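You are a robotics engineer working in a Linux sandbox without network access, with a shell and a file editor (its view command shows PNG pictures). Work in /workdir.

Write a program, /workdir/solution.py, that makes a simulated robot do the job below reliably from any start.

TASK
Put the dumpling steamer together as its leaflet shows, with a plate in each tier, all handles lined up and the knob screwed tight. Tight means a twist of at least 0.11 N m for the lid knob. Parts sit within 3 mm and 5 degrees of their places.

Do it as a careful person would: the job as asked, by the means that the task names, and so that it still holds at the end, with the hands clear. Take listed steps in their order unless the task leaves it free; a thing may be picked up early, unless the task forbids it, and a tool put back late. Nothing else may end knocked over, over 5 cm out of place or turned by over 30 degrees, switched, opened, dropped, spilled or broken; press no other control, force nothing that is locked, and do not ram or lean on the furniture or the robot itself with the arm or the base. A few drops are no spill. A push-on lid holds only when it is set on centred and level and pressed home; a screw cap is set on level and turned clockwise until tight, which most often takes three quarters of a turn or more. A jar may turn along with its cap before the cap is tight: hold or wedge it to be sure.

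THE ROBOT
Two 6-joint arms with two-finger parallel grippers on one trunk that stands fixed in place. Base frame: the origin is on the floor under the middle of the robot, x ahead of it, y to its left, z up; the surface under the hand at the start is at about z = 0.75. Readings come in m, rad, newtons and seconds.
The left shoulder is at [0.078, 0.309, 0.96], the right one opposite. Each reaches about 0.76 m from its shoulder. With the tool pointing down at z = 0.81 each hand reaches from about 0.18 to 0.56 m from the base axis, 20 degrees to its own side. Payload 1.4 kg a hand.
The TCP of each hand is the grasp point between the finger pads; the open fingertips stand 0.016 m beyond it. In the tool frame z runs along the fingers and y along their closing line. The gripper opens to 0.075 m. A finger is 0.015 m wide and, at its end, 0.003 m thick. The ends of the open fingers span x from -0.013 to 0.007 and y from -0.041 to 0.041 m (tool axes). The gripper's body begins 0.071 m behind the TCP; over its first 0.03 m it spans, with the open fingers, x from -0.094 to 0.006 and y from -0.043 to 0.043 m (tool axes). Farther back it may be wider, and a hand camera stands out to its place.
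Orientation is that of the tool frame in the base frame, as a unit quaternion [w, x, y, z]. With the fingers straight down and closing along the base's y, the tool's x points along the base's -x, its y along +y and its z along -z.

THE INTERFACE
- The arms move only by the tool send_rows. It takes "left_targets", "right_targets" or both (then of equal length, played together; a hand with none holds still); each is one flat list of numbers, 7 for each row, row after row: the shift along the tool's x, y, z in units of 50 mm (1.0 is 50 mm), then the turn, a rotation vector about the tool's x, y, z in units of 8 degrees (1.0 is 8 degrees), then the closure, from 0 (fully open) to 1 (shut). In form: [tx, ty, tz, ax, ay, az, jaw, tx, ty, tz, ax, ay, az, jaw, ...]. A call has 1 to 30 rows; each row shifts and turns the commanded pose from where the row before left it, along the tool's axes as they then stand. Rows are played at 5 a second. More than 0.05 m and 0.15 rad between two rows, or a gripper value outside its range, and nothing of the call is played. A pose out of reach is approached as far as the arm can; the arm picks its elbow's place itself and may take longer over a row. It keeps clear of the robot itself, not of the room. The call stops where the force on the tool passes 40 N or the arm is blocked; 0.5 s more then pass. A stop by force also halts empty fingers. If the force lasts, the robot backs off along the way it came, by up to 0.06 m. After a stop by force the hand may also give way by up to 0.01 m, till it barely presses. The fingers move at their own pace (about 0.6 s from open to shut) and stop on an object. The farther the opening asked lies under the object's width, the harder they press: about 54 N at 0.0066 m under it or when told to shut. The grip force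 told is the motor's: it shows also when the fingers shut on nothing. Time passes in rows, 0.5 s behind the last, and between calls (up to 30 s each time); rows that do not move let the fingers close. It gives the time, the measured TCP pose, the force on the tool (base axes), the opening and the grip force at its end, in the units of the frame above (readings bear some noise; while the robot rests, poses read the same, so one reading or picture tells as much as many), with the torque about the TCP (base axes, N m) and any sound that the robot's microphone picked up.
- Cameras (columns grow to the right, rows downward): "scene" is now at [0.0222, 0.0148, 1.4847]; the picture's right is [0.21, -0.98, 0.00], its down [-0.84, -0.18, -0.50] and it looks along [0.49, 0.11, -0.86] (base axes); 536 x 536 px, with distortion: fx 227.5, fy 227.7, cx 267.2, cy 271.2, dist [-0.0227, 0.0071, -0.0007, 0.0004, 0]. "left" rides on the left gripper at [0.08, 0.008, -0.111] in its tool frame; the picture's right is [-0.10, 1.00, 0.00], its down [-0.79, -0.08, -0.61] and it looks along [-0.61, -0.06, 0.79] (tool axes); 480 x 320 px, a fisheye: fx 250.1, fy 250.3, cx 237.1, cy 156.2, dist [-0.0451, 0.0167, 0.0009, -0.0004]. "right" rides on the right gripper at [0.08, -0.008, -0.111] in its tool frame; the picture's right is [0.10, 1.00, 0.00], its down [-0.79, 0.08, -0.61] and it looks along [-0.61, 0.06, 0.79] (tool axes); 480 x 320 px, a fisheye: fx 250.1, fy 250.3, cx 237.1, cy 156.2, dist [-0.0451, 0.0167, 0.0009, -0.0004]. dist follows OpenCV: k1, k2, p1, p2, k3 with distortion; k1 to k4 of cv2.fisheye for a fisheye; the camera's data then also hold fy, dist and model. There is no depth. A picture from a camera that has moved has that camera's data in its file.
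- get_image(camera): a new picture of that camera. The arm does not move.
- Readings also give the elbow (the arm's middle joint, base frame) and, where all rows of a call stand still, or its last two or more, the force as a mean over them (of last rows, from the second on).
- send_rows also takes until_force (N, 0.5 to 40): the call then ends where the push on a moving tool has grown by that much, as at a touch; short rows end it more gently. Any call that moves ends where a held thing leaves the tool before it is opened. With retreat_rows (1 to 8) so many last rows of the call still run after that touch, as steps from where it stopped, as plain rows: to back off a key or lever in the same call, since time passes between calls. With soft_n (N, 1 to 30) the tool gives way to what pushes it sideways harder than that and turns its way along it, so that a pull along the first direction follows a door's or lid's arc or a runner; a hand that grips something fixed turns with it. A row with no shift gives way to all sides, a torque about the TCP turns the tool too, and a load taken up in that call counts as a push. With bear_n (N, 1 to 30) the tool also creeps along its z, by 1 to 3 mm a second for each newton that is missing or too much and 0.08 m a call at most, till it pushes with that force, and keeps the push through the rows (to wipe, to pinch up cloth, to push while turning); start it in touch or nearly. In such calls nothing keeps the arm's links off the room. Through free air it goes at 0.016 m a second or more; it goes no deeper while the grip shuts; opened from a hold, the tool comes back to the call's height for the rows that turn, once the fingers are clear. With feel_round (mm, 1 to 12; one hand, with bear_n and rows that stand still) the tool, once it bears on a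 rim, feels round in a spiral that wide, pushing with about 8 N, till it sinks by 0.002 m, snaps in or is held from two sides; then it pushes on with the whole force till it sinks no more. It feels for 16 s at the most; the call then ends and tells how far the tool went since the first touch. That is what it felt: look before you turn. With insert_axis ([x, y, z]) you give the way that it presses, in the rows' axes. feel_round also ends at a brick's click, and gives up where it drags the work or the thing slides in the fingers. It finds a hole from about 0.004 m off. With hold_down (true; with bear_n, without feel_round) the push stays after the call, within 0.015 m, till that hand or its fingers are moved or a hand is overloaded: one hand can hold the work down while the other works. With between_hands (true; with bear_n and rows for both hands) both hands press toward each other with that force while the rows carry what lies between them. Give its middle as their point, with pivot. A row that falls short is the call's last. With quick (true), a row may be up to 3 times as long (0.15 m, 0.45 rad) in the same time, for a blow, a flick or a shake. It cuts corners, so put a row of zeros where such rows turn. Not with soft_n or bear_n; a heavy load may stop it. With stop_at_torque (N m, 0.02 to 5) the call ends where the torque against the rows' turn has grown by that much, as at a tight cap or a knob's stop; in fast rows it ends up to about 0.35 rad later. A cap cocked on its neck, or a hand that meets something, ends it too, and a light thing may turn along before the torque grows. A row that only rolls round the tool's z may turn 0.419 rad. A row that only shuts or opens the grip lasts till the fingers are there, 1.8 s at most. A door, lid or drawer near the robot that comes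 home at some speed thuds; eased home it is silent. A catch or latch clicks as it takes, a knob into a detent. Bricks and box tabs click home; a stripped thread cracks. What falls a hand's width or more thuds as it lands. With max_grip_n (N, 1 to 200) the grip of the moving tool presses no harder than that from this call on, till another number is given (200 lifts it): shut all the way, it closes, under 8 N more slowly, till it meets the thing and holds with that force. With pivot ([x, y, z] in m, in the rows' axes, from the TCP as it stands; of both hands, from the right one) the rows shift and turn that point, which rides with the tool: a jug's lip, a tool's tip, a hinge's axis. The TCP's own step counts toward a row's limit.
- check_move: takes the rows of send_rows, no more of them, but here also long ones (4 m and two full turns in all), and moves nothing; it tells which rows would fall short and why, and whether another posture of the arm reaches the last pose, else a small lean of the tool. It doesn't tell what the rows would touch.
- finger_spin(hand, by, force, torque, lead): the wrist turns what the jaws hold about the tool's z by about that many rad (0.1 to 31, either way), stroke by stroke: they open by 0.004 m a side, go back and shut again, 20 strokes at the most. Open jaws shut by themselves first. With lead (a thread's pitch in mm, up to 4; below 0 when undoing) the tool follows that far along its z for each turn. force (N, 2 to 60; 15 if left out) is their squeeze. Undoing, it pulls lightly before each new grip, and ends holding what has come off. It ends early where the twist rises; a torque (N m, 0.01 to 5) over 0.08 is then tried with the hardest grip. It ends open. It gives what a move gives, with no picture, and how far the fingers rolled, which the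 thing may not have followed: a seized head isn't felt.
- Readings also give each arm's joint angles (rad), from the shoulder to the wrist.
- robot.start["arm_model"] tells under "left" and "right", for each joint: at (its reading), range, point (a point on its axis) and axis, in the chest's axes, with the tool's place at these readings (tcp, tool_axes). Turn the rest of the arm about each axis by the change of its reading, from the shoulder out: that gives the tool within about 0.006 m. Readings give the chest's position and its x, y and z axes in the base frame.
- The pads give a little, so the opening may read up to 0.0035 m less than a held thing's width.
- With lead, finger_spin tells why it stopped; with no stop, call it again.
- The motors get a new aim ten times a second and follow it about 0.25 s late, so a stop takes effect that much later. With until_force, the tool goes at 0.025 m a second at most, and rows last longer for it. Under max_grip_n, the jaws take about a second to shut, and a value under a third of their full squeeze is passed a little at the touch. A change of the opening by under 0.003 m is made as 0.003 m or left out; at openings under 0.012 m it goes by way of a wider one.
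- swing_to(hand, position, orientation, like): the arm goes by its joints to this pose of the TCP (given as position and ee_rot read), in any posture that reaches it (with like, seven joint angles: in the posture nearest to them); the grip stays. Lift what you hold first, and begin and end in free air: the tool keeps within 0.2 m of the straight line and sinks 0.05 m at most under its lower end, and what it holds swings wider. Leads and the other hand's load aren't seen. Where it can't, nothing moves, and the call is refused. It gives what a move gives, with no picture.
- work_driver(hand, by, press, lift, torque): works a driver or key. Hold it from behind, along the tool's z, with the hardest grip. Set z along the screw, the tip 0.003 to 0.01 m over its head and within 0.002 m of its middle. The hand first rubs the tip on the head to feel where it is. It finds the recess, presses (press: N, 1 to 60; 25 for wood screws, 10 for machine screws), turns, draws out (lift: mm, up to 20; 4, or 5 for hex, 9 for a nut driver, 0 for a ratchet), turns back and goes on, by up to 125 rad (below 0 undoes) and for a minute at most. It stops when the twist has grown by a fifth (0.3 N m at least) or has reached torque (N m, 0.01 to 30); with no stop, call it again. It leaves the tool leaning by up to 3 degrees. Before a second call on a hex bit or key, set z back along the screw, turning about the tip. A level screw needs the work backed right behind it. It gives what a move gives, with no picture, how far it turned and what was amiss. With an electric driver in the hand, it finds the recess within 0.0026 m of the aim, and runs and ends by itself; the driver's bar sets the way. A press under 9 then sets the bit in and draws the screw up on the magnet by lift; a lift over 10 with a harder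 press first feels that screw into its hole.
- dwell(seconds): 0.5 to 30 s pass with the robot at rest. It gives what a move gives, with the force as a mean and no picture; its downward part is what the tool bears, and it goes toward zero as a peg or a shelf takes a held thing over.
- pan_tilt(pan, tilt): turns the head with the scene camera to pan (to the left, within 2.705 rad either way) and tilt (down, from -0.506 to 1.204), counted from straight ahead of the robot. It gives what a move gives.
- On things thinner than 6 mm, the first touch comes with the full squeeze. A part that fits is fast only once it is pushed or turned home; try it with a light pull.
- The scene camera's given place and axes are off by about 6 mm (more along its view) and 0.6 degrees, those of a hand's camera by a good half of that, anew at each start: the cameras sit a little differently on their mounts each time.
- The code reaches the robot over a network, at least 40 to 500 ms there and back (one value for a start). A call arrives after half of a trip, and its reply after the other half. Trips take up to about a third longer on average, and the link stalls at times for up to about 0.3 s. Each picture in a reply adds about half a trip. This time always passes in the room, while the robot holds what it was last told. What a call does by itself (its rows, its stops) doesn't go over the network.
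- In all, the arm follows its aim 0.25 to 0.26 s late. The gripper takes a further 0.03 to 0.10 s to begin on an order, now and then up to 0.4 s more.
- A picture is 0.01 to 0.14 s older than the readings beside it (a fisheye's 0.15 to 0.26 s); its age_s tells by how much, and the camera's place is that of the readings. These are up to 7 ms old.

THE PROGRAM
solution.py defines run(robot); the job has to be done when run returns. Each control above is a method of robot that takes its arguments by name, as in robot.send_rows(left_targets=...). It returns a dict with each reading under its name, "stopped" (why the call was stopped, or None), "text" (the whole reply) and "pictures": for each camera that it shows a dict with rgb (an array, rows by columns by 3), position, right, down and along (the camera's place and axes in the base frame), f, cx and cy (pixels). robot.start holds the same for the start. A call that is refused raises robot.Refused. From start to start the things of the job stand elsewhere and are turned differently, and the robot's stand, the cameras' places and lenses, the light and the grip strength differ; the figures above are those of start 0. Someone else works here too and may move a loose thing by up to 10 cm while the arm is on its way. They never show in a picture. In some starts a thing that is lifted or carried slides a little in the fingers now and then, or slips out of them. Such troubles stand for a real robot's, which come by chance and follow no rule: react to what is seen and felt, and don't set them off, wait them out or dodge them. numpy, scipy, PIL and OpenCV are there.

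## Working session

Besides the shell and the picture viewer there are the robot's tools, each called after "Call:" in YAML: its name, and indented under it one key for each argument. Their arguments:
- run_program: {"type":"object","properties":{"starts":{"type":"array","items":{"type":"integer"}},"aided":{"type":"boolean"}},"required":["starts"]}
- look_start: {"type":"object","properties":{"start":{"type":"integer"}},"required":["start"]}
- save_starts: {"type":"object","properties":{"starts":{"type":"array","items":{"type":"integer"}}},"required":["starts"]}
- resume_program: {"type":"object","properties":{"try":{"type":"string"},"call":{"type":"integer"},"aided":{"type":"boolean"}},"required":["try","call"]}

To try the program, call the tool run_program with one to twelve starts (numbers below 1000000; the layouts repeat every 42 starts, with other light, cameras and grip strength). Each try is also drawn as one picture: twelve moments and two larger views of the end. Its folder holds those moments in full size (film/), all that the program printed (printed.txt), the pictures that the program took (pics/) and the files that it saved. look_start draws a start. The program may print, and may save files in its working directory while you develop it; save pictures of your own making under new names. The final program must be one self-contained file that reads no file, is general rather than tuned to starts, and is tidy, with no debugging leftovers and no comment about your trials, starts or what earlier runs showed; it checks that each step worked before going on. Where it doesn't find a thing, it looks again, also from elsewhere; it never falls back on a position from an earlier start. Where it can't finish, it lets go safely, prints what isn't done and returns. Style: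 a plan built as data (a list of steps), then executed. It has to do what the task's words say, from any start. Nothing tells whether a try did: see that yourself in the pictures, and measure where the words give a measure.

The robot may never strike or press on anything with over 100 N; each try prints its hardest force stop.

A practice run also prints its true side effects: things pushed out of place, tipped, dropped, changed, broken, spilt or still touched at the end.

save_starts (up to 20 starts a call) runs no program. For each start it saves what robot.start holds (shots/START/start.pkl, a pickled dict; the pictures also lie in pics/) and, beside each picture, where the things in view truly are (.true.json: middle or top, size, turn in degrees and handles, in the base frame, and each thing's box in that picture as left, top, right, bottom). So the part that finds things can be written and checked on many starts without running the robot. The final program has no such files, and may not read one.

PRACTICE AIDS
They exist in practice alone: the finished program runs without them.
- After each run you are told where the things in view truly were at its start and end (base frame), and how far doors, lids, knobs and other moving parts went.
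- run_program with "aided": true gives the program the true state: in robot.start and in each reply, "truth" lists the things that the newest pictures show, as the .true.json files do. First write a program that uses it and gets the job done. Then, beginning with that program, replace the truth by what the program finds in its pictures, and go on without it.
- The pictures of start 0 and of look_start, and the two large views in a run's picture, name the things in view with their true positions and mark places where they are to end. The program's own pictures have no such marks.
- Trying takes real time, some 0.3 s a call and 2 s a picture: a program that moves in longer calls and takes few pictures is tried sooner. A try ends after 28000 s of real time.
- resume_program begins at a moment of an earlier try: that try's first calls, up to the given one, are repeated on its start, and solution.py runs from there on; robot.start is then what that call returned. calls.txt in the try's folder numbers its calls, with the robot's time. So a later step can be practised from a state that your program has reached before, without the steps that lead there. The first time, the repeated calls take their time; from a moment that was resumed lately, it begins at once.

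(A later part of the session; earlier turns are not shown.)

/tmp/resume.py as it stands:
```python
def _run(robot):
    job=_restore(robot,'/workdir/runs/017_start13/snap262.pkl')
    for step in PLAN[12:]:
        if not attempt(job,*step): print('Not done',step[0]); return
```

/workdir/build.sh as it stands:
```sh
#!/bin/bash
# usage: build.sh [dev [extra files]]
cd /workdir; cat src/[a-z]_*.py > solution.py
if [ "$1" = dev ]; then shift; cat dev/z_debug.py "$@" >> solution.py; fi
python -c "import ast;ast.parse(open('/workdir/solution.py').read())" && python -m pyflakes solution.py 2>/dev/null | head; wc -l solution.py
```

```bash
cd /workdir; cat src/e_arm.py src/f_hand.py
```

```text
# ---------------------------------------------------------------- reach and room of an arm

SIGN = {'left': 1, 'right': -1}
JOINT_LOW = np.array([-2.58, -1.535, .035, -1.535, .035, -2.059])
JOINT_HIGH = np.array([3.02, 2.059, 3.054, 1.535, 3.106, 2.059])
SHOULDER = np.array([.06, .3, .96])
UPPER_ARM, FOREARM, CRANK = .264, np.hypot(.245, .06), np.arctan2(.06, .245)
ARM_RADIUS = .045
DOWN = np.diag([-1., 1., -1.])
WALL_Y = -.48
TRUNK = np.array([.165, .44, .865])    # the arms keep out of what lies behind, within and below this corner


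def tool(p, yaw, tilt):
    """A tool frame whose fingers point down, leaning by `tilt` toward the heading `yaw`, and close level."""
    return frame(p, rot(UP * yaw) @ rot([0, -tilt, 0]) @ DOWN)


def joints(side, T):
    """The six joint angles for tool frames; out of reach, the elbow's angle falls below its range."""
    sign, R = SIGN[side], T[..., :3, :3]
    wrist = T[..., :3, 3] + R @ WRIST - SHOULDER * [1, sign, 1]
    swing = np.arctan2(wrist[..., 1], wrist[..., 0])
    out = np.stack([np.cos(swing), np.sin(swing), 0 * swing], -1)
    axes = np.stack([out, np.cross(UP, out), 0 * out + UP], -2) @ R @ DOWN
    pitch = np.arctan2(axes[..., 0, 2], axes[..., 2, 2])
    ahead = np.hypot(wrist[..., 0], wrist[..., 1]) - .02 + .074 * np.sin(pitch)
    above = wrist[..., 2] + .074 * np.cos(pitch)
    stretch = (ahead ** 2 + above ** 2 - UPPER_ARM ** 2 - FOREARM ** 2) / (2 * UPPER_ARM * FOREARM)
    bend = np.arccos(np.clip(stretch, -1, 1))
    shoulder = np.arctan2(ahead, above) - np.arctan2(FOREARM * np.sin(bend), UPPER_ARM + FOREARM * np.cos(bend))
    elbow = bend + CRANK + 2 * np.minimum(1 - stretch, 0)
    return np.stack([-sign * swing, shoulder, elbow, pitch - shoulder - elbow + np.pi,
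                     np.pi / 2 - sign * np.arcsin(np.clip(axes[..., 1, 2], -1, 1)),
                     sign * np.arctan2(axes[..., 1, 0], axes[..., 1, 1])], -1)


def tool_at(side, q):
    """The tool frame for six joint angles."""
    sign = SIGN[side]
    T = level(SHOULDER * [1, sign, 1], -sign * q[0])
    for offset, turn in (((.02, 0, 0), (0, q[1], 0)), (UP * UPPER_ARM, (0, q[2] - CRANK, 0)),
                         (UP * FOREARM, (0, q[3] + CRANK - np.pi, 0)), (UP * -.074, (sign * (q[4] - np.pi / 2), 0, 0))):
        T = T @ frame(offset, rot(turn))
    return T @ frame(R=rot(UP * sign * q[5]) @ DOWN) @ frame(-WRIST)


def joint_room(side, T):
    """For tool frames: the least room (rad) that any joint has left; a nearly straight elbow counts double."""
    q = joints(side, T)
    return np.minimum(np.minimum(q - JOINT_LOW, JOINT_HIGH - q).min(-1), (q[..., 2] - CRANK - .3) / 2)


def along_arm(side, T, upper, fore):
    """For tool frames: the points that lie these shares along the upper arm and along the forearm."""
    swing, shoulder, elbow = np.moveaxis(joints(side, T)[..., None, :3], -1, 0)
    ahead = .02 + upper * UPPER_ARM * np.sin(shoulder) + fore * FOREARM * np.sin(shoulder + elbow - CRANK)
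    above = upper * UPPER_ARM * np.cos(shoulder) + fore * FOREARM * np.cos(shoulder + elbow - CRANK)
    return (np.stack([ahead * np.cos(swing), -ahead * np.sin(swing), above], -1) + SHOULDER) * [1, SIGN[side], 1]


def forearm(side, T):
    """For tool frames: the middles of balls that cover the forearm and the motor that stands out ahead of the wrist."""
    points, wrist = along_arm(side, T, 1, np.linspace(0, 1, 5)), apply(T, WRIST[None])
    link = points[..., -1:, :] - wrist
    across = np.cross(UP, (points[..., -1:, :] - SHOULDER * [1, SIGN[side], 1]))
    ahead = unit(np.cross(across, link))
    return np.concatenate([points, wrist + .065 * ahead, wrist + .045 * ahead + .6 * link], -2)


def from_body(side, frames, points):
    """How far points, a set for each tool frame, stay from the robot's trunk, column, shoulder and upper arm."""
    box = np.moveaxis(points * [1, SIGN[side], 1] - TRUNK, -1, 0)
    shoulder, elbow = np.split(along_arm(side, frames, np.array([0, 1]), 0), 2, 1)
    share = np.clip(((points - shoulder) * (elbow - shoulder)).sum(-1, keepdims=True) / UPPER_ARM ** 2, 0, 1)
    return np.min([np.linalg.norm(np.maximum(box, 0), axis=0) + np.minimum(box.max(0), 0),
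                   np.linalg.norm(points[..., :2], axis=-1) - .02,
                   np.linalg.norm(points - SHOULDER * [1, SIGN[side], 1] + UP * .02, axis=-1) - .07,
                   np.linalg.norm(points - shoulder - share * (elbow - shoulder), axis=-1) - ARM_RADIUS], 0)


@lru_cache
def hand_balls(opening_mm):
    """The hand as balls in the tool's frame: x, y, z, radius."""
    sections = np.array(FINGER)[::-1]
    balls = [(x, 0 + y, -86, 20) for x in (-78, -44, -10) for y in (-28, 28)]
    balls += [(-44, 0, -125, 38), (-44, 0, -166, 42), (80, 0, -111, 24), (92, 0, -127, 20), (40, 0, -115, 14)]
    for z in (16.5, 12, 7, 2, -4, -10, -17, -24, -35, -47, -59, -71):
        x0, x1, thick = (np.interp(z, sections[:, 0], sections[:, i]) for i in (1, 2, 3))
        balls += [(x, side * (opening_mm / 2 + y), z, 0)
                  for side in (1, -1) for x in np.linspace(x0, x1, 3) for y in (0, thick)]
    return np.array(balls) * MM


def clearance(side, frames, opening, parts, load=None, floor=TABLE + BOARD, balls=None):
    """For each tool frame: how far hand, forearm and load stay from the parts, the room, the robot and given balls."""
    own = hand_balls(round(opening / MM))
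    if load is not None:
        own = np.vstack([own, np.c_[load, np.zeros(len(load))]])
    points = np.concatenate([apply(frames, own[:, :3]), forearm(side, frames)], 1)
    radii = np.r_[own[:, 3], [ARM_RADIUS] * (points.shape[1] - len(own))]
    room = np.minimum(points[..., 2] - floor, points[..., 1] - WALL_Y) - radii
    room[:, :len(own)] = np.minimum(room[:, :len(own)], from_body(side, frames, points[:, :len(own)]) - own[:, 3])
    for part in parts:
        near = np.linalg.norm(points - part.p - UP * .03, axis=-1) - radii < .14
        if near.any():
            distance = part.shape.distance(apply(inverse(part.T), points[near])) - np.broadcast_to(radii, near.shape)[near]
            room[near] = np.minimum(room[near], distance)
    if balls is not None:
        room = np.minimum(room, (np.linalg.norm(points[:, :, None] - balls[:, :3], axis=-1) - balls[:, 3]).min(-1) - radii)
    return room.min(1)


def sweep(way, step=.012, turn=5 * DEG):
    """Frames close together along a way of frames."""
    out = [way[0][None]]
    for A, B in zip(way, way[1:]):
        n = int(np.max(np.divide(gap(A, B), (step, turn)))) + 1
        out.append(between(A, B, np.arange(1, n + 1) / n))
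    return np.concatenate(out)


def route(side, start, goal, room_at, wanted=.02):
    """The shortest of many tried ways from start to goal that is in reach and keeps clear, or None."""
    ends = np.array([start, goal])
    reach, (room_start, room_goal) = min(.04, joint_room(side, ends).min() - .02), room_at(ends)
    random = np.random.default_rng(0)
    tries = [(np.array([0, 0, up]), np.array([0, 0, up + rise]), 0, 1)
             for rise in [(start - goal)[2, 3]] for up in max(0, -rise) + np.arange(0, .16, .02)]
    for size in np.linspace(.02, .2, 250):
        a, b = random.normal(0, size / 2, (2, 3)) + UP * size / 2
        tries.append((a, b, *np.sort(random.choice([0, 0, .3, .7, 1, 1], 2))))
    ways = []
    for a, b, *shares in tries:
        vias = between(start, goal, shares)
        vias[:, :3, 3] = start[:3, 3] + a, goal[:3, 3] + b
        way = np.array([start, *vias, goal])
        ways.append((np.linalg.norm(np.diff(way[:, :3, 3], axis=0), axis=1).sum() + vias[:, 2, 3].max(), way))
    for way in [ends] + [way for _, way in sorted(ways, key=lambda way: way[0])]:
        if joint_room(side, way).min() < reach:
            continue
        frames = sweep(way)
        if joint_room(side, frames).min() < reach:
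            continue
        from_start, from_goal = (np.linalg.norm(frames[:, :3, 3] - T[:3, 3], axis=1) for T in ends)
        least = np.minimum(wanted, np.minimum(room_start + from_start / 4, room_goal + from_goal / 4) - 2 * MM)
        if all((room_at(frames[k::4]) >= least[k::4]).all() for k in range(min(4, len(frames)))):
            return list(way[1:])
    return None


# ---------------------------------------------------------------- a hand and its camera

MOUNT = {'right': frame([.0804, -.0079, -.1106], rot([-.53357, -.48381, 1.41545]))}
MOUNT['left'] = np.diag([1., -1, 1, 1]) @ MOUNT['right'] @ np.diag([-1., 1, 1, 1])
FOUND = {'pot': .25, 'tier': .25, 'plate': .25, 'lid': .25, 'knob': .25}
SURE = {'pot': .4, 'tier': .45, 'plate': .45, 'lid': .45, 'knob': .45}
FRICTION = np.array([2.5, 6, 4.5, 4, 3.5, 3]) * 1e-3    # how far each joint stays behind its order (rad)
SLOW = dict(step=4 * MM, turn=1.5 * DEG)


class Trouble(Exception):
    """Something did not work out; the step may be tried again."""


class Hand:
    """An arm with its gripper and camera. Its true tool frame T is the reading, corrected by the nearest looks."""

    def __init__(self, robot, side, readings):
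        self.robot, self.side, self.readings = robot, side, readings
        self.mount, self.errors = MOUNT[side], []
        self.aim, self.lag, self.opening = self.read, np.zeros(6), OPEN
        self.load = self.grip = None

    def reading(self, name):
        return self.readings[f'{self.side}_{name}']

    @property
    def read(self):
        return frame(self.reading('position'), Rotation.from_quat(np.roll(self.reading('ee_rot'), -1)).as_matrix())

    @property
    def T(self):
        return self.true(self.read)

    @property
    def width(self):
        return self.reading('gripper_width')

    @property
    def balls(self):
        own = hand_balls(round(self.width / MM))
        arm = np.vstack([forearm(self.side, self.T), along_arm(self.side, self.T, np.linspace(0, 1, 5), 0)])
        return np.vstack([np.c_[apply(self.T, own[:, :3]), own[:, 3]], np.c_[arm, [ARM_RADIUS] * len(arm)]])

    def swing(self, read):
        return rot(UP * -SIGN[self.side] * joints(self.side, read)[0])

    def error_at(self, read):
        """The shift and the turn from a reading to the true tool frame."""
        if not self.errors:
            return np.zeros((2, 3))
        weights = [(span(read, T) + 1e-4) ** -4 for T, _ in self.errors]
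        return np.average([error for _, error in self.errors], 0, weights) @ self.swing(read).T

    def true(self, read):
        shift, turn = self.error_at(read)
        return frame(read[:3, 3] + shift, rot(turn) @ read[:3, :3])

    def as_read(self, T):
        read = T
        for _ in range(3):
            shift, turn = self.error_at(read)
            read = frame(T[:3, 3] - shift, rot(-turn) @ T[:3, :3])
        return read

    def carry_load(self):
        if self.load:
            self.load.T = self.T @ inverse(self.grip)

    def play(self, steps, **options):
        """Sends steps (frames, each relative to the one before) as rows."""
        rows = [[*D[:3, 3] / .05, *rotvec(D[:3, :3]) / (8 * DEG), 1 - self.opening / OPEN] for D in steps]
        for k in range(0, len(rows), 30):
            self.readings.update(self.robot.send_rows(**{self.side + '_targets': np.ravel(rows[k:k + 30]).tolist()}, **options))
            if self.load and self.width < WIDTH[self.load.kind] / 3:
                self.load = None
            self.carry_load()
            if 'leant on' in self.readings['text'] and not self.readings['stopped']:
                raise Trouble(f'the {self.side} arm touches something')
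            if self.readings['stopped']:
                self.aim, self.lag = self.read, np.zeros(6)
                raise Trouble(f'the {self.side} hand {self.readings["stopped"]}')

    def move(self, way, step=.035, turn=6 * DEG, onward=False, **options):
        """Takes the tool through these frames. With `onward` it goes on from its last aim, as it must when in touch."""
        frames = sweep([self.aim if onward else self.read, *map(self.as_read, way)], step, turn)
        angles, orders = joints(self.side, frames), []
        for T, q, change in zip(frames, angles, np.diff(angles, axis=0, prepend=angles[:1])):
            self.lag = np.clip(self.lag + 4 * change, -FRICTION, FRICTION)
            orders.append(T @ inverse(tool_at(self.side, q)) @ tool_at(self.side, q + self.lag))
        self.aim = frames[-1]
        self.play([inverse(A) @ B for A, B in zip(orders, orders[1:])] + [np.eye(4)], **options)

    def reach(self, goal, within, tries=4):
        """Brings the tool to a frame nearby, in free air, making up for what the soft joints leave out."""
        for _ in range(tries):
            distance, angle = gap(self.T, goal)
            if miss(self.T, goal) < within and angle < 1.5 * DEG:
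                break
            short = .3 * (self.T - goal)[:3, 3] * (distance < 5 * MM)
            self.move([shifted(goal, short)], step=.012, turn=4 * DEG)

    def set_jaws(self, opening, force=200):
        self.opening = opening
        self.play([np.eye(4)], max_grip_n=force)

    def take(self, part, force):
        self.set_jaws(0, force)
        if self.width < WIDTH[part.kind] / 3:
            raise Trouble(f'the {self.side} hand has missed the {part.kind}')
        self.load, self.grip = part, inverse(part.T) @ self.T

    def let_go(self, opening):
        self.load = self.grip = None
        self.set_jaws(opening)

    def picture(self):
        return View(self.robot.get_image(camera=self.side)['pictures'][self.side])

    def calibrate(self):
        """Finds how the camera sits on the hand, from the open fingers in its picture."""
        view, fingers = self.picture(), [Part('fingers', np.eye(4))]
        view.T, view.sigma = self.mount, spread_of(4, 4, .4, .4)
        refine([view], [(fingers, FIXED)], (10, 8, 6, 4, 3, 2, 1.5, 1, 1))
        self.mount = view.T
        return quality(support(view, fingers)[0]) > .3

    def view(self):
        """A new picture with the hand and its load left out. It also finds how the load now sits in the fingers."""
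        view = self.picture()
        view.T = self.T @ self.mount
        view.blank_all(self.T, (*finger_pieces(self.width), BODY, RACK), 2)
        if self.load:
            self.find_load(view)
            view.blank_all(self.load.T, self.load.shape.pieces, 2)
        view.pivot, view.sigma = inverse(self.mount)[:3, 3], spread_of(7, 5, 2, 2)
        return view

    def find_load(self, view):
        camera = view.T
        view.sigma = spread_of(.1, .1, 1, 1)
        for reach, leans in ((0, ()), (7 * DEG, ring(10 * DEG, 0, 6))):
            self.carry_load()
            score = locate(view, [self.load], spread_of(2, 2, 3, 3), (), reach, leans)
            grip, view.T = inverse(self.load.T) @ view.T @ inverse(self.mount), camera
            if score > SURE[self.load.kind]:
                break
        if score < FOUND[self.load.kind]:
            raise Trouble(f'the {self.load.kind} is not in the {self.side} hand')
        self.grip = grip
        self.carry_load()

    def trust(self, view):
        """Takes a fitted view's camera as the truth about where the hand is."""
        read, true = self.read, view.T @ inverse(self.mount)
        error = np.array([(true - read)[:3, 3], rotvec(true[:3, :3] @ read[:3, :3].T)]) @ self.swing(read)
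        self.errors = [known for known in self.errors if span(known[0], read) > .08] + [(read, error)]
        self.carry_load()
```

```bash
cd /workdir; cat src/g_plan.py src/a_geo.py src/b_shapes.py
```

```text
# ---------------------------------------------------------------- choosing grips

SEAT = {'tier': 10 * MM, 'lid': 10 * MM, 'plate': 39 * MM, 'knob': 8 * MM}    # how deep each part sinks into its place
LEAN = {'tier': 6 * DEG, 'lid': 6 * DEG, 'plate': 9 * DEG, 'knob': 0}         # how it leans while it is brought in
DIP = {'tier': 5 * MM, 'lid': 5 * MM, 'plate': 8 * MM}                        # how deep its low edge goes in first
WIDTH = {'tier': 3 * MM, 'lid': 5 * MM, 'plate': 14.5 * MM, 'knob': 31 * MM}  # between the fingers
OPENING = {'tier': 22 * MM, 'lid': 26 * MM, 'plate': 40 * MM, 'knob': 54 * MM}
SQUEEZE = {'tier': 200, 'lid': 200, 'plate': 200, 'knob': 25}
TIP_HEIGHT = {'tier': 31 * MM, 'lid': 34 * MM, 'plate': 8 * MM, 'knob': 11.5 * MM}
FINGERTIPS = np.array([(-4, 0, 16.5), (6, 0, 16.5)]) * MM


def middle_grip(kind, yaw, tilt):
    """A tool frame in the part's frame, with the pads at its axis."""
    T = tool((0, 0, 0), yaw, tilt)
    pad = apply(T, np.array([-1.5, 0, 9]) * MM)
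    return frame((-pad[0], -pad[1], TIP_HEIGHT[kind] - apply(T, FINGERTIPS)[:, 2].min()), T[:3, :3])


@lru_cache
def grips(kind):
    """Tool frames in the part's frame, and a cost for each. A tier is held by its wall, the others by their middle."""
    frames, costs = [], []
    for yaw, tilt in itertools.product(np.arange(0, 360, 10) * DEG, np.arange(0, 46, 5) * DEG):
        for side in (1, -1) if kind == 'tier' else (0,):
            frames.append(shifted(middle_grip(kind, yaw, tilt), side * 70.5 * MM * heading(yaw + np.pi / 2)))
            costs.append(((tilt - 15 * DEG) / (25 * DEG)) ** 2)
    return np.array(frames), np.array(costs)


def tipping_grips(lean, by):
    """Tool frames in the frame of a knob that leans this far, from which the wrist can tip it back by an angle."""
    pad = np.array([-1.5, 0, 9]) * MM
    held = UP * (3.5 if lean == ON_HEAD else 18) * MM
    tilts = np.arange(-38 * DEG, 51 * DEG - by, 5 * DEG)
    tools = [tool((0, 0, 0), yaw, tilt + more) for tilt in tilts for yaw, more in ((0, 0), (np.pi, by))]
    frames = [frame(held, rot([0, -lean, 0])) @ T @ frame(-pad) for T in tools]
    return np.array(frames), np.repeat(((tilts + by / 2 - 6 * DEG) / (15 * DEG)) ** 2, 2)


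def right_side(part):
    """The heading from a part's axis to the handle that lies on the robot's right."""
    return wrap(yaw_of(part.T) + np.pi / 2, np.pi) - np.pi / 2


def handle_grip(part, back=0.):
    """The tool frame that takes a part's right handle by its ends, or that lies `back` behind that."""
    out = right_side(part)
    T = tool((0, 0, 0), out + np.pi, 70 * DEG)
    tips = part.p + heading(out) * 80 * MM + UP * (part.shape.handle_z - 7 * MM)
    return shifted(T, tips - apply(T, FINGERTIPS[1] + UP * back))


def back_off(T, height):
    """A tool frame raised by `height`, and drawn back half as far as its fingers lean."""
    return shifted(T, height * (UP - .5 * T[..., :3, 2] * [1, 1, 0]))


def strain(side, frames):
    """A cost for tool frames that grows toward the end of the arm's reach."""
    room = joint_room(side, frames)
    return np.where(room < .07, np.inf, (np.maximum(.35 - room, 0) / .18) ** 2)


def low_side(kind, grip):
    """The level direction, in the part's frame, of the edge that enters first: at the fingers or toward the wrist."""
    return unit((grip[..., :3, 3] if kind == 'tier' else grip[..., :3, 0] - grip[..., :3, 2]) * [1, 1, 0])


def leaning(kind, grip, share=1.):
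    """The part's frame, tipped about its entering edge, in its level frame."""
    low = low_side(kind, grip)
    R = rot(np.cross(UP, low) * LEAN[kind] * share)
    T = np.tile(np.eye(4), R.shape[:-2] + (1, 1))
    T[..., :3, :3], T[..., :3, 3] = R, .068 * (low - (R @ low[..., None])[..., 0])
    return T


@dataclass
class Transfer:
    side: str
    part: Part
    grip: np.ndarray
    goal: np.ndarray
    final: bool
    cost: float


def pick_frames(T, grip):
    at = T @ grip
    return np.stack([at, back_off(at, .012), back_off(at, .025), back_off(at, .055), shifted(at, UP * .03)], -3)


def place_frames(kind, T, grip, final):
    at = T @ grip
    entry = shifted(T @ leaning(kind, grip) @ grip, UP * (SEAT[kind] + .015)) if final else shifted(at, UP * .03)
    return np.stack([at, back_off(at, .012), back_off(at, .025), back_off(at, .05), entry], -3)


def has_room(side, kind, T, frames, others, margin):
    """Whether the open hand fits at these frames, beside the part at T and the others."""
    part = Part(kind, T)
    floor = min(TABLE + BOARD, part.bottom) + min(4 * MM - margin, 0)
    return (clearance(side, frames, OPENING[kind], others, floor=floor).min() > margin
            and clearance(side, frames, OPENING[kind], [part], floor=0).min() > (5 * MM if kind == 'tier' else 0))


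def transfer(part, goals, final, others, failed=(), choice=None):
    """The easiest way to carry a part to one of these frames with one grip, in a list that is empty if there is none.

    Grips like those that have failed cost more."""
    frames, costs = choice or grips(part.kind)
    goals, found = np.array(goals), []
    for side in SIGN:
        cost = costs + strain(side, pick_frames(part.T, frames)).max(-1)
        for T in failed:
            cost = cost + [1.5 * (span(T, part.T @ grip) < .05) for grip in frames]
        index = np.flatnonzero(np.isfinite(cost))
        if len(index):
            at_goal = place_frames(part.kind, goals[:, None], frames[index], final)
            total = cost[index] + strain(side, at_goal).max(-1)
            total += .1 * np.linalg.norm(at_goal[..., 0, :3, 1] - (part.T @ frames[index])[:, :3, 1], axis=-1)
            found += [(total[g, i], side, index[i], g) for g, i in np.argwhere(np.isfinite(total))]
    fits = {}
    for cost, side, i, g in sorted(found)[:1500]:
        if (side, i) not in fits:
            fits[side, i] = has_room(side, part.kind, part.T, pick_frames(part.T, frames[i]), others, 5 * MM)
        at_goal = place_frames(part.kind, goals[g], frames[i], final)[:4]
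        if fits[side, i] and has_room(side, part.kind, goals[g], at_goal, others, (5 if final else 15) * MM):
            return [Transfer(side, part, frames[i], goals[g], final, cost)]
    return []
import itertools
from collections import Counter
from dataclasses import dataclass, field
from functools import cached_property, lru_cache

import cv2
import numpy as np
from scipy.spatial.transform import Rotation

MM = 1e-3
DEG = np.pi / 180
UP = np.array([0., 0., 1.])


# ---------------------------------------------------------------- geometry

def rot(vector):
    return Rotation.from_rotvec(vector).as_matrix()


def rotvec(R):
    return Rotation.from_matrix(R).as_rotvec()


def frame(p=(0, 0, 0), R=np.eye(3)):
    T = np.eye(4)
    T[:3, :3], T[:3, 3] = R, p
    return T


def level(p, yaw=0.):
    return frame(p, rot(UP * yaw))


def inverse(T):
    return frame(-T[:3, :3].T @ T[:3, 3], T[:3, :3].T)


def apply(T, points):
    """Points carried by a frame, or by each of several frames."""
    return np.asarray(points) @ np.swapaxes(T[..., :3, :3], -1, -2) + (T[:3, 3] if T.ndim == 2 else T[..., None, :3, 3])


def shifted(T, step):
    T = T.copy()
    T[..., :3, 3] += step
    return T


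def turned(T, vector, centre):
    R = rot(vector)
    return frame(centre + R @ (T[:3, 3] - centre), R @ T[:3, :3])


def between(A, B, shares):
    """Frames on the straight way from A to B."""
    shares = np.asarray(shares, float)[:, None]
    T = np.tile(A, (len(shares), 1, 1))
    T[:, :3, :3] = rot(shares * rotvec(B[:3, :3] @ A[:3, :3].T)) @ A[:3, :3]
    return shifted(T, shares * (B - A)[:3, 3])


def gap(A, B):
    """The distance and the angle between two frames."""
    return np.linalg.norm((B - A)[:3, 3]), np.arccos(np.clip(((A[:3, :3] * B[:3, :3]).sum() - 1) / 2, -1, 1))


def miss(A, B):
    """The distance between two frames, with their difference in height counting half."""
    return np.linalg.norm((B - A)[:3, 3] * [1, 1, .5])


def span(A, B):
    """One measure of how far two frames lie apart."""
    return np.dot(gap(A, B), (1, .1))


def unit(v):
    return v / (np.linalg.norm(v, axis=-1, keepdims=True) + 1e-12)


def heading(angle):
    return np.array([np.cos(angle), np.sin(angle), 0.])


def yaw_of(T):
    return np.arctan2(T[1, 0] - T[0, 1], T[0, 0] + T[1, 1])


def tilt_of(T):
    return np.arccos(np.clip(T[2, 2], -1, 1))


def wrap(angle, period=2 * np.pi):
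    return (angle + period / 2) % period - period / 2


def apart(A, B):
    """Level distance between two frames."""
    return np.linalg.norm(A[:2, 3] - B[:2, 3])


def ring(r, z, n=72):
    a = np.arange(n) * 2 * np.pi / n
    return np.stack([r * np.cos(a), r * np.sin(a), np.full(n, z)], -1)


def lathe(profile, n=32):
    """Points of a turned body; the profile is (radius, height) in mm."""
    return np.vstack([ring(r, z, n) for r, z in profile]) * MM


def rounded_box(centre, half, radius):
    """Points of a box with rounded edges, given in mm."""
    corners = np.array(list(itertools.product((-1, 1), repeat=3)))
    bulge = unit(np.array(list(itertools.product((0, .5, 1), repeat=3)))[1:])
    points = corners[:, None] * (np.array(half) - radius + radius * bulge)
    return (points.reshape(-1, 3) + centre) * MM


# ---------------------------------------------------------------- the parts

@dataclass
class Shape:
    """A part about the middle of its underside: z is its axis, x runs through its handles."""
    radius: float
    height: float
    solid: list                                  # rings that it fills: inner and outer radius, from, to
    rings: list = field(default_factory=list)    # visible circles: radius, height, half thickness, weight
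    walls: list = field(default_factory=list)    # tubes: radius, from, to
    discs: list = field(default_factory=list)    # flat rings: inner radius, outer radius, height
    blacks: list = field(default_factory=list)   # convex black bodies, as points
    steels: list = field(default_factory=list)   # convex bright bodies that only hide others
    lines: list = field(default_factory=list)    # borders of black faces, as chains of points
    handle_z: float = 0.

    @cached_property
    def surface(self):
        points = [lathe([(outer, low), (outer, high)], 24 if outer > 20 else 8) for _, outer, low, high in self.solid]
        if self.handle_z:
            points += [rounded_box((side * 86, 0, self.handle_z / MM), (8, 18, 5), 0)[::26] for side in (1, -1)]
        return np.vstack(points)

    @cached_property
    def pieces(self):
        """Convex bodies that together cover the part."""
        bodies = self.blacks + self.steels
        for inner, outer, low, high in self.solid:
            corners = lathe(itertools.product((inner, outer), (low, high)), 24).reshape(4, 24, 3)
            bodies += [corners[:, [k - 1, k]].reshape(-1, 3) for k in range(24)] if inner else [corners[2:].reshape(-1, 3)]
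        return bodies

    def distance(self, points):
        """How far points in the part's frame lie outside it; below zero they lie within."""
        x, y, z = np.moveaxis(points / MM, -1, 0)
        r = np.hypot(x, y)
        boxes = [(np.maximum(inner - r, r - outer) if inner else r - outer, np.maximum(low - z, z - high))
                 for inner, outer, low, high in self.solid]
        if self.handle_z:
            boxes.append((np.abs(np.abs(x) - 83) - 11, np.abs(y) - 18, np.abs(z - self.handle_z / MM) - 5))
        return np.min([np.linalg.norm(np.maximum(box, 0), axis=0) + np.minimum(np.max(box, 0), 0) for box in boxes], 0) * MM


def handles(z):
    return dict(handle_z=z * MM,
                blacks=[rounded_box((side * 85.9, 0, z), (8.1, 17.7, 5), 3.4) for side in (1, -1)],
                steels=[rounded_box((side * 75.5, 0, z), (4.5, 12, 2.5), .3) for side in (1, -1)])


SHAPES = {
    'pot': Shape(72 * MM, 70 * MM, [(69, 72, 0, 70), (0, 72, 0, 3)],
                 rings=[(71, 69.6, .85, 1), (72, 1.8, 0, .4)],
                 walls=[(71, 0, 67)], discs=[(0, 70, 2)], **handles(55.1)),
    'tier': Shape(72 * MM, 52 * MM, [(69, 72, 10, 52), (61, 68, 0, 13)],
                  rings=[(71, 51.7, .85, 1), (61.8, 12.9, 0, .6), (69.2, 13.8, 0, .4), (71.8, 9.4, 0, .4), (61.8, 0, 0, .5)],
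                  walls=[(71, 11, 49), (65, 1, 11)], discs=[(63, 71, 12)], **handles(39.4)),
    'lid': Shape(72 * MM, 44 * MM, [(0, 72, 10, 17), (0, 68, 0, 10), (0, 62, 0, 23), (0, 48, 0, 28), (0, 30, 0, 32), (0, 3, 0, 44)],
                 rings=[(72, 11.9, 0, 1)],
                 walls=[(66.5, 1, 10)], discs=[(0, 71, 11), (0, 60, 18), (0, 45, 24), (0, 25, 29)], **handles(15.1)),
    'plate': Shape(67 * MM, 25 * MM, [(0, 67, 0, 3), (0, 8, 0, 25)],
                   rings=[(67, 2.6, 0, 1), (62.2, 2, 0, .5)], discs=[(0, 66, 1)],
                   blacks=[lathe([(8.1, 20.6), (8.1, 25.1)]), lathe([(6.8, 4), (6.8, 20.6)])]),
    'knob': Shape(16 * MM, 24 * MM, [(0, 16, 15, 24), (0, 11, 0, 15)],
                  blacks=[lathe([(15.7, 15.6), (15.7, 22.4), (8, 24)]), lathe([(10.9, 0), (10.9, 15.6)])]),
}

# The border of an open finger as its hand's camera sees it, in the tool's frame.
FINGER_BORDER = np.array([(-41, 38.2, -31), (-29.8, 38.3, -13.3), (-15.6, 37.3, 1.9), (-3.6, 37.4, 15.6),
                          (4.9, 37.9, 16.7), (6, 40.2, 16.9), (5.9, 45.2, -9.8), (6.2, 50, -22.8), (5.6, 60.9, -47)]) * MM
SHAPES['fingers'] = Shape(0, 0, [], lines=[FINGER_BORDER, FINGER_BORDER[::-1] * [1, -1, 1]])

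# Sections of a finger from its tip back: z, x from, x to, thickness (mm).
FINGER = [(16.5, -4, 6, 3), (2, -16, 6, 5.5), (-10, -27, 6, 8), (-23, -36, 6, 12.5), (-47, -52, 6, 24), (-71, -62, 6, 26)]
BODY = rounded_box((-44, 0, -86), (50, 45, 15), 0)
RACK = rounded_box((0, 0, -70), (6, 45, 10), 0)
WRIST = np.array([-44, 0, -166]) * MM
OPEN = 75 * MM


def finger_pieces(opening):
    for side in (1, -1):
        for piece in (FINGER[:3], FINGER[2:5], FINGER[4:]):
            yield np.array([(x, side * (opening / 2 / MM + y), z)
                            for z, x0, x1, thick in piece for x in (x0, x1) for y in (0, thick)]) * MM


@dataclass(eq=False)
class Part:
    kind: str
    T: np.ndarray

    @property
    def shape(self):
        return SHAPES[self.kind]

    @property
    def p(self):
        return self.T[:3, 3]

    @property
    def middle(self):
        return apply(self.T, UP * .75 * self.shape.height)

    @property
    def bottom(self):
        return apply(self.T, self.shape.surface)[:, 2].min()

    def if_at(self, T, planner, *arguments):
        """What a planner would find for this part if it lay at T."""
        before, self.T = self.T, T
        found = planner(self, *arguments)
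        self.T = before
        return found


ON_SIDE, ON_RIM, ON_HEAD = 71 * DEG, 97 * DEG, np.pi    # how far the knob's axis leans when it does not stand upright


def resting(kind, p, yaw, turn):
    """The frame of a part that is tipped by `turn`, then swung by `yaw`, and rests at p."""
    part = Part(kind, level(p, yaw) @ frame(R=rot(turn)))
    return shifted(part.T, p - np.array([*part.middle[:2], part.bottom]))
```

```bash
cd /workdir; cat dev/z_debug.py; cat dev/resume.sh dev/sm.sh dev/end.py; ls runs | tail -20
```

```text
# ======== development hooks
import sys, pickle, os, time, traceback
np.set_printoptions(precision=1, suppress=True, linewidth=200, floatmode='fixed')
_KIND={'steamer pot':'pot','steamer tier':'tier','steamer lid':'lid','perforated plate':'plate','lid knob':'knob'}
class _D: truth=[]; t=0; n=0; calls=0; pic=0; job=None; f=None; last={}
def note(*a):
    if _D.f is None: _D.f=open('trace.txt','w')
    print(f'{_D.t:6.1f} c{_D.calls}',*a,file=_D.f,flush=True)
def _who(n=2,m=3):
    f=sys._getframe(n); out=[]
    while f and len(out)<m:
        if not f.f_code.co_name.startswith(('_','<')): out.append(f.f_code.co_name)
        f=f.f_back
    return '<'.join(out)
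def _true(part):
    c=apply(part.T,UP*part.shape.height/2)
    ts=[t for t in _D.truth if _KIND.get(t['name'])==part.kind]
    return min(ts,key=lambda t:np.linalg.norm(t['centre']-c)) if ts else None
def _err(part):
    t=_true(part)
    if not t: return ''
    c=apply(part.T,UP*part.shape.height/2)
    return f"{part.kind} err {(c-t['centre'])/MM} yaw {wrap(yaw_of(part.T)-t['yaw']*DEG,np.pi)/DEG if part.shape.handle_z else 0:.1f} tilt {tilt_of(part.T)/DEG:.1f}/{t['tilt']}"
def _rel(a,b):
    ta,tb=_true(a),_true(b)
    if not ta or not tb: return ''
    return f"TRUE {a.kind}-{b.kind} {(np.array(ta['centre'])-tb['centre'])/MM-UP*(a.shape.height-b.shape.height)/2/MM} yaw {wrap((ta['yaw']-tb['yaw'])*DEG,np.pi)/DEG:.0f} tilt {ta['tilt']} EST {(apply(a.T,UP*a.shape.height/2)-UP*a.shape.height/2-b.p)/MM} yaw {wrap(yaw_of(a.T)-yaw_of(b.T),np.pi)/DEG:.1f} tilt {tilt_of(a.T)/DEG:.1f}"
def _draw(view,parts,around=(),sc=2,im=None):
    if im is None:
        im=cv2.resize((255*(view.rgb[...,::-1]/255.)**.8).astype(np.uint8),None,fx=sc,fy=sc,interpolation=cv2.INTER_CUBIC)
    m=cv2.resize(view.open,None,fx=sc,fy=sc,interpolation=cv2.INTER_NEAREST); im[cv2.Canny(m*255,50,100)>0]=(255,128,0)
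    for e in edges_of(view,parts,around):
        if not len(e.pixels): continue
        o,b=e.match(.8)
        for q,a,bb in zip(e.pixels,e.along,b):
            q=(q+.5)*sc-.5; cv2.line(im,tuple(((q-a*sc*.6)*16).astype(int)),tuple(((q+a*sc*.6)*16).astype(int)),(0,255,0) if bb>.4 else (0,0,255),1,cv2.LINE_AA,4)
    return im
def _save(view,im,tag):
    os.makedirs('fits',exist_ok=True)
    im=np.ascontiguousarray(im[::-1,::-1]) if view.fisheye else im.copy()
    cv2.putText(im,f'{_D.pic} {tag}',(5,22),0,.7,(0,255,255),2); cv2.imwrite(f'fits/{_D.pic:03d}.jpg',im,[1,85])
_locate=locate
def locate(view,parts,sigma,around=(),reach=9*DEG,leans=()):
    t0=time.process_time(); rel=inverse(view.T)@parts[-1].T
    case=dict(T=view.T,pivot=view.pivot,vsigma=view.sigma,open=np.packbits(view.open),parts=[(p.kind,p.T) for p in parts],sigma=sigma,around=[(p.kind,p.T) for p in around],reach=reach,leans=leans,pic=_D.pic,who=_who(),truth=_D.truth)
    h=_D.job.hands.get(_D.cam); case.update(read=h.read,mount=h.mount,side=h.side)
    q=_locate(view,parts,sigma,around,reach,leans)
    d,a=gap(rel,inverse(view.T)@parts[-1].T)
    s=support(view,parts,around).sum(0)
    case.update(q=q,T2=view.T,parts2=[p.T for p in parts]); pickle.dump(case,open('cases.pkl','ab'))
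    note(f'  pic{_D.pic} {_who()} q {q:.2f} ({s[0,1]:.0f}+{s[1,1]:.0f}) moved {d/MM:.1f} {a/DEG:.1f} {_err(parts[-1]) if "find_load" not in _who() else parts[-1].kind} [{time.process_time()-t0:.1f}s]')
    view._im=_draw(view,parts,around,im=getattr(view,'_im',None)); _save(view,view._im,f'{_who()} {q:.2f}')
    return q
def _wrap(cls,name,after):
    f=getattr(cls,name)
    def _g(self,*a,**k):
        r=f(self,*a,**k); after(self,r,*a,**k); return r
    setattr(cls,name,_g)
def _after_trust(h,r,view):
    b=h.error_at(h.read); s=f'    bias {b[0]/MM} {b[1]/DEG}'
    if h.load and _D.job.stack: s+=' '+_rel(h.load,_D.job.stack[0] if h.load.kind!='knob' else _D.job.stack[-1])
    note(s)
_wrap(Hand,'trust',_after_trust)
def _after_load(h,r,view):
    g=inverse(h.grip); note(f'    in hand {g[:3,3]/MM} z {g[:3,2]*57.3} w {h.width/MM:.1f}')
_wrap(Hand,'find_load',_after_load)
def _after_move(h,r,way,**k):
    e=(h.read-h.aim)[:3,3]/MM; s=''
    if h.load and _D.job.stack and apart(h.load.T,_D.job.stack[0].T)<.03: s=_rel(h.load,_D.job.stack[0] if h.load.kind!='knob' else _D.job.stack[-1])
    note(f'{h.side} {_who(3,2)} n{len(way)} to {(h.T[:3,3]/MM).round().astype(int)} off {e} {gap(h.read,h.aim)[1]/DEG:.1f} F {np.array(h.reading("contact_force"))} Tz {h.reading("ft_torque")[2]:.2f} {s}')
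_wrap(Hand,'move',_after_move)
_wrap(Hand,'set_jaws',lambda h,r,o,*a,**k:note(f'{h.side} jaws {o/MM:.0f} -> {h.width/MM:.1f} {h.reading("grip_force")}'))
_wrap(Hand,'calibrate',lambda h,r:note(f'{h.side} mount {r} {(h.mount-MOUNT[h.side])[:3,3]/MM}'))
def _after_survey(j,r,*a):
    note('SURVEY stack',len(j.stack),_err(j.stack[0]) if j.stack else '')
    if not j.stack or len(j.stack)==1 or j.failures:
        for p in j.loose: note('   ',(p.p/MM).round().astype(int),_err(p) or p.kind)
    pickle.dump(dict(calls=_D.calls,pic=_D.pic,T=j.scene.T,stack=[(p.kind,p.T) for p in j.stack],loose=[(p.kind,p.T) for p in j.loose],on_table=j.on_table,truth=_D.truth,head_bias=j.head_bias,hands={s:(h.mount,h.errors) for s,h in j.hands.items()}),open('surveys.pkl','ab'))
    _save(j.scene,_draw(j.scene,j.stack+j.loose),'survey')
_wrap(Job,'survey',_after_survey)
def _after_plan(j,w):
    T=w.part.T@w.grip; G=w.goal@w.grip
    note(f'PLAN {w.part.kind} {w.side} final {w.final} cost {w.cost:.1f} from {(w.part.p/MM).round()} to {(w.goal[:3,3]/MM).round()} tilt {np.arccos(-T[2,2])/DEG:.0f} yaw {np.arctan2(-T[0,1],T[1,1])/DEG:.0f} -> {np.arctan2(-G[0,1],G[1,1])/DEG:.0f}')
_pick=Job.pick
def _pick2(self,w): _after_plan(self,w); return _pick(self,w)
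Job.pick=_pick2
_poses=knob_poses
def knob_poses(view,knob,around):
    global locate
    l=locate; locate=_locate; r=_poses(view,knob,around); locate=l
    b=max(r,key=lambda f:f[0]); note(f'  pic{_D.pic} POSES',' '.join(f'{q*100:.0f}' for q,_ in r),_err(Part('knob',b[1])))
    T=view.T; p=Part('knob',b[1]); _locate(view,[p],spread_of(1,1,.5,2),around,10*DEG); _save(view,_draw(view,[p]),'poses'); view.T=T
    return r
_wrap(Job,'misfit',lambda j,r,p:note(f'    misfit {_who(3,2)} {r[0]/MM:.1f} {r[1]/MM:.1f} {r[2]/DEG:.1f} {_rel(p,j.handled[-1])}'))
_wrap(Job,'__init__',lambda j,r,*a:setattr(_D,'job',j))
def _stack_truth(j):
    ts=[t for t in _D.truth if t['name'] in _KIND]; pot=[t for t in ts if 'pot' in t['name']] 
    if not pot: return ''
    pot=pot[0]; c=np.array(pot['centre'])
    on=sorted([t for t in ts if np.linalg.norm((t['centre']-c)[:2])<.02 and t is not pot and 'plate' not in t['name']],key=lambda t:t['foot_top_z'][0])
    return ' '.join(f"{_KIND[t['name']][0]}({(t['centre'][0]-c[0])*1e3:.0f},{(t['centre'][1]-c[1])*1e3:.0f};{wrap(t['yaw']-pot['yaw'],180):.0f})" for t in on)+f" pot {pot['centre'][:2]} {pot['yaw']}"
def _after_read(j,view,*a):
    pot=j.stack[0]
    note('    STACK est',' '.join(f"{p.kind[0]}({(p.p-pot.p)[0]/MM:.1f},{(p.p-pot.p)[1]/MM:.1f};{j.twist_of(p,pot)/DEG:.1f})" for p in j.handled[1:]),'TRUE',_stack_truth(j))
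    _save(view,_draw(view,j.handled),'read_stack')
_wrap(Job,'read_stack',_after_read)
def _knob_truth():
    k=[t for t in _D.truth if t['name']=='lid knob']; l=[t for t in _D.truth if t['name']=='steamer lid']
    return f"TRUE knob z {(k[0]['centre'][2]-l[0]['centre'][2])*1e3+10:.0f} rel yaw {(k[0]['yaw']-l[0]['yaw'])%360:.0f} lid {l[0]['centre']} yaw {l[0]['yaw']} tilt {l[0]['tilt']}" if k and l else ''
_wrap(Job,'read_knob',lambda j,r,*a:note(f'KNOB {r/MM:.1f} screwed {j.screwed/DEG:.0f}',_knob_truth()))
_wrap(Job,'stroke',lambda j,r,*a:note(f'STROKE {r[0]/DEG:.0f} {r[1]}'))
_wrap(Job,'plan_stroke',lambda j,g:note('STROKEPLAN',len(g),np.arccos(-g[0,2,2])/DEG,np.arctan2(-g[[0,-1],0,1],g[[0,-1],1,1])/DEG))
_attempt=attempt
def attempt(job,name,*a):
    note('STEP',name); r=_attempt(job,name,*a); note('DONE' if r else 'FAILED',name)
    _snap(job); return r
def _snap(job):
    import copy
    st=dict(calls=_D.calls,job={k:v for k,v in job.__dict__.items() if k not in('robot','hands','scene','stack','loose','ghosts')},ghosts=[(p.kind,p.T) for p in job.ghosts],stack=[(p.kind,p.T) for p in job.stack],loose=[(p.kind,p.T) for p in job.loose],
        scene=(_D.scene_pic,job.scene.T),hands={s:{k:v for k,v in h.__dict__.items() if k not in('robot','load')} for s,h in job.hands.items()})
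    pickle.dump(st,open(f'snap{_D.calls}.pkl','wb'))
def _restore(robot,path):
    st=pickle.load(open(path,'rb')); job=Job(robot); job.__dict__.update(st['job'])
    job.stack=[Part(*x) for x in st['stack']]; job.loose=[Part(*x) for x in st['loose']]; job.ghosts=[Part(*x) for x in st.get('ghosts',[])]
    _D.scene_pic=st['scene'][0]; job.scene=View(st['scene'][0]); job.scene.T=st['scene'][1]
    for s,h in job.hands.items(): h.__dict__.update(st['hands'][s])
    _D.calls=st['calls']; return job
_init=Trouble.__init__
def _trouble(self,*a): note('TROUBLE',*a,_who()); _init(self,*a)
Trouble.__init__=_trouble
class _Robot:
    def __init__(s,r): s.r=r; s.start=r.start; s.Refused=r.Refused; _D.truth=r.start.get('truth',[])
    def __getattr__(s,name):
        def _call(**k):
            rep=getattr(s.r,name)(**k); _D.calls+=1; _D.t=rep.get('time_s',_D.t); _D.truth=rep.get('truth',_D.truth)
            extra=[l for l in rep['text'].split('\n') if not l.startswith(('left_','right_','chest','head','time','left joints','right joints','taken'))]
            if extra: note('  TEXT',[e[:200] for e in extra])
            pickle.dump((name,k,{a:b for a,b in rep.items() if a not in('pictures','text')},_who(2,4)),open('calls.pkl','ab'))
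            for c,p in rep.get('pictures',{}).items():
                _D.pic+=1; _D.cam=c; _D.scene_pic=p if c=='scene' else getattr(_D,'scene_pic',None); pickle.dump((_D.pic,c,p),open('pics.pkl','ab'))
            return rep
        return _call
_run=run
def run(robot):
    try: _run(_Robot(robot))
    except Exception: note(traceback.format_exc()); print(traceback.format_exc()[-600:])
    print('time',_D.t,'calls',_D.calls,'pics',_D.pic,'cpu',round(time.process_time()))
#!/bin/bash
# usage: resume.sh RUN SNAP first_step_index [extra.py]  -> builds a dev solution that goes on from a snapshot
cd /workdir
cat > /tmp/resume.py <<EOT
def _run(robot):
    job=_restore(robot,'/workdir/runs/$1/snap$2.pkl')
    for step in PLAN[$3:]:
        if not attempt(job,*step): print('Not done',step[0]); return
EOT
shift; shift; shift
./build.sh dev /tmp/resume.py "$@"
#!/bin/bash
# short summary of runs
for r in "$@"; do for d in /workdir/runs/${r}*; do echo "== $(basename $d)"; grep "${G:-TROUBLE\|FAILED\|Error\|line [0-9]}" $d/trace.txt | grep -v 'torque grew' | cut -c1-${W:-190}; done; done
import sys; exec(open('/workdir/dev/vt.py').read())
for run in sys.argv[1:]:
    S=load_all(f'/workdir/runs/{run}/surveys.pkl'); print(run); last=None
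    for s in S:
        ts=[t for t in s['truth'] if t['name'] in KIND]
        pot=[t for t in ts if 'pot' in t['name']]
        if not pot: continue
        pot=pot[0]; c=np.array(pot['centre'])
        on=sorted([t for t in ts if np.linalg.norm((t['centre']-c)[:2])<.02 and t is not pot],key=lambda t:t['foot_top_z'][0])
        line=f"pot {(c[:2]*1e3).round().astype(int)} {pot['yaw']:.0f} | "+' '.join(f"{KIND[t['name']][0]}({(t['centre'][0]-c[0])*1e3:.0f},{(t['centre'][1]-c[1])*1e3:.0f}"+(f";{wrap(t['yaw']-pot['yaw'],180):.0f})" if KIND[t['name']] in('tier','lid') else ')') for t in on)
        if line!=last: print('  ',line)
        last=line
023_start0
024_start13
025_start20
025_start21
025_start23
025_start34
026_start20
026_start21
026_start23
026_start34
027_start20
027_start21
027_start23
027_start34
028_start20
028_start21
028_start23
028_start34
029_start21
030_start21
```

```bash
cd /workdir; grep 'SWAY\|GRIP\|OPEN' runs/030_start21/trace.txt | cut -c1-200; grep -n 'set_down' runs/028_start21/trace.txt | cut -c1-170 | head -40
```

```text
 904.1 c438 GRIP t(2,0;0) t(3,-1;0) t(3,-2;0) l(5,-1;0) k(5,-2;54) pot [0.403, 0.097] -91.0
 905.4 c439 SWAY [0.0 0.0 3.0] [-2.0  0.5  0.2] t(2,0;0) t(3,-1;0) t(3,-2;0) l(3,0;0)  [0.403, 0.097] -91.0  0
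 907.3 c440 SWAY [14.0  0.0  3.0] [4.9 0.9 1.0] t(2,0;0) t(4,-1;0) t(5,-1;0) l(8,-2;-1)  [0.403, 0.097] -91.0  1
 910.1 c441 SWAY [-14.0   0.0   3.0] [-10.1   0.2   2.9] t(2,0;0) t(1,0;0) t(-1,0;0) l(-4,1;0)  [0.403, 0.097] -91.0  1
 912.4 c442 SWAY [-2.6 14.0  3.0] [-4.3  7.8  1.4] t(2,0;0) t(0,0;0) t(-1,2;0) l(0,4;-1)  [0.403, 0.097] -91.0  1
 915.3 c443 SWAY [ -2.6 -14.0   3.0] [-4.2 -6.4  1.6] t(2,0;0) t(0,0;0) t(0,-2;0) l(1,-4;0)  [0.403, 0.097] -91.0  1
 917.6 c444 SWAY [11.4  0.7  3.0] [ 3.0 -0.4  0.9] t(2,0;0) t(2,-2;1) t(4,-3;0) l(6,-3;-1)  [0.403, 0.097] -91.0  1
 920.4 c445 SWAY [-16.6   0.7   3.0] [-11.6   0.4   2.7] t(1,0;0) t(-1,-1;1) t(-3,0;0) l(-5,1;0)  [0.403, 0.097] -91.0  1
 922.7 c446 SWAY [-4.3 14.7  3.0] [-5.6  8.1  1.8] t(1,0;0) t(-1,0;1) t(-2,2;0) l(-2,4;-1)  [0.403, 0.097] -91.0  2
 925.6 c447 SWAY [ -4.3 -13.3   3.0] [-5.9 -6.3  1.0] t(1,0;0) t(-1,-1;1) t(-1,-3;0) l(-1,-5;0)  [0.403, 0.097] -91.0  1
 928.2 c448 SWAY [-4.3 11.9  3.0] [-6.1  6.9  1.6] t(1,0;0) t(-1,0;1) t(-2,1;0) l(-3,3;-1)  [0.403, 0.097] -91.0  1
 930.5 c449 SWAY [-4.3 -8.6  3.0] [-6.7 -4.1  0.6] t(1,0;0) t(-1,0;1) t(-2,-1;0) l(-1,-3;0)  [0.403, 0.097] -91.0  1
 932.6 c450 SWAY [-4.3  8.9  3.0] [-6.6  6.4  0.8] t(1,0;0) t(-1,0;1) t(-2,1;-1) l(-3,3;-1)  [0.403, 0.097] -91.0  1
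 934.4 c451 SWAY [-4.3 -5.6  3.0] [-6.6 -1.6  0.2] t(1,0;0) t(-1,0;1) t(-2,1;-1) l(-2,-1;0)  [0.403, 0.097] -91.0  0
 936.1 c452 SWAY [-4.3  5.9  3.0] [-6.3  5.2  0.6] t(1,0;0) t(-1,0;1) t(-2,1;-1) l(-3,3;-1)  [0.403, 0.097] -91.0  0
 937.6 c453 SWAY [-4.3 -2.6  3.0] [-7.1 -1.3 -0.1] t(1,0;0) t(-1,0;1) t(-2,1;-1) l(-2,-1;0)  [0.403, 0.097] -91.0  0
 938.8 c454 SWAY [-4.3  2.9  3.0] [-6.3  2.5  0.2] t(1,0;0) t(-1,0;1) t(-2,1;-1) l(-2,0;-1)  [0.403, 0.097] -91.0  0
 939.9 c455 SWAY [-4.3  0.9  3.0] [-7.0  1.3  0.1] t(1,0;0) t(-1,0;1) t(-2,1;-1) l(-2,0;-1)  [0.403, 0.097] -91.0  0
 941.2 c456 SWAY [1.7 0.9 3.0] [-4.1  1.8  0.0] t(1,0;0) t(-1,0;1) t(-2,1;-1) l(0,0;-1)  [0.403, 0.097] -91.0  0
 942.8 c457 SWAY [-9.3  0.9  3.0] [-9.5  2.2  0.7] t(1,0;0) t(-1,0;1) t(-2,1;-1) l(-4,1;0)  [0.403, 0.097] -91.0  0
 944.3 c458 SWAY [-0.3  0.9  3.0] [-4.2  1.4  0.3] t(1,0;0) t(-1,0;1) t(-2,1;0) l(-1,0;-1)  [0.403, 0.097] -91.0  0
 945.8 c459 SWAY [-7.3  0.9  3.0] [-9.5  1.9  0.5] t(1,0;0) t(-1,0;1) t(-2,1;0) l(-4,2;0)  [0.403, 0.097] -91.0  0
 947.0 c460 SWAY [-2.3  0.9  3.0] [-5.7  1.8 -0.1] t(1,0;0) t(-1,0;1) t(-2,1;0) l(-2,0;-1)  [0.403, 0.097] -91.0  0
 948.1 c461 SWAY [-4.3  0.9  3.0] [-6.6  0.9  0.3] t(1,0;0) t(-1,0;1) t(-2,1;0) l(-2,0;0)  [0.403, 0.097] -91.0  0
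 949.1 c462 SWAY [-4.3  0.9  0.0] [-7.1  0.8  0.6] t(1,0;0) t(-1,0;1) t(-2,1;0) l(-2,0;0)  [0.403, 0.097] -91.0  0
 950.2 c463 OPEN t(1,0;0) t(-1,0;1) t(-2,1;0) l(-2,0;0) k(-2,0;54) pot [0.403, 0.097] -91.0
427: 480.5 c249 left travel<set_down n3 to [337 342 803] off [-2.9 -1.0 -3.3] 0.8 F [-0.1 -2.1  3.8] Tz 0.06 
428: 480.5 c250   pic83 find_load<view<set_down q 0.59 (0+33) moved 0.5 0.1 knob [0.0s]
430: 481.8 c251 left reach<set_down n1 to [340 342 793] off [ 0.4 -0.2  0.2] 0.3 F [-2.7  2.1  3.9] Tz -0.10 
431: 485.1 c252 left set_down<fetch n1 to [347 347 776] off [ 7.0  5.0 11.4] 3.0 F [-4.6 -1.9 10.1] Tz 0.02 
432: 486.4 c253 left set_down<fetch n1 to [346 346 778] off [6.0 3.8 5.1] 2.0 F [-0.3 -0.2 -1.5] Tz 0.01 
434: 489.5 c255 left release<set_down n2 to [336 329 815] off [-1.2 -1.4 -2.2] 1.4 F [ 0.6  0.5 -1.3] Tz -0.02 
462: 526.9 c277 left travel<set_down n3 to [294 304 807] off [-2.3  0.7 -0.8] 1.0 F [ 0.5 -0.8  1.7] Tz -0.01 
463: 526.9 c278   pic91 find_load<view<set_down q 0.75 (0+47) moved 0.2 0.4 knob [0.0s]
465: 528.5 c279 left reach<set_down n1 to [296 303 794] off [ 0.2 -0.5  0.2] 0.5 F [-0.4  0.0  1.2] Tz -0.03 
466: 531.7 c280 left set_down<fetch n1 to [302 308 778] off [ 6.0  4.7 12.4] 3.7 F [-3.5 -2.0 12.6] Tz -0.02 
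467: 533.2 c281 left set_down<fetch n1 to [302 306 780] off [5.5 2.7 5.4] 2.3 F [ 0.3 -0.8 -1.9] Tz 0.03 
469: 536.3 c283 left release<set_down n2 to [291 291 816] off [-1.1  0.2 -1.8] 0.8 F [ 0.9  1.1 -1.0] Tz 0.00 
```

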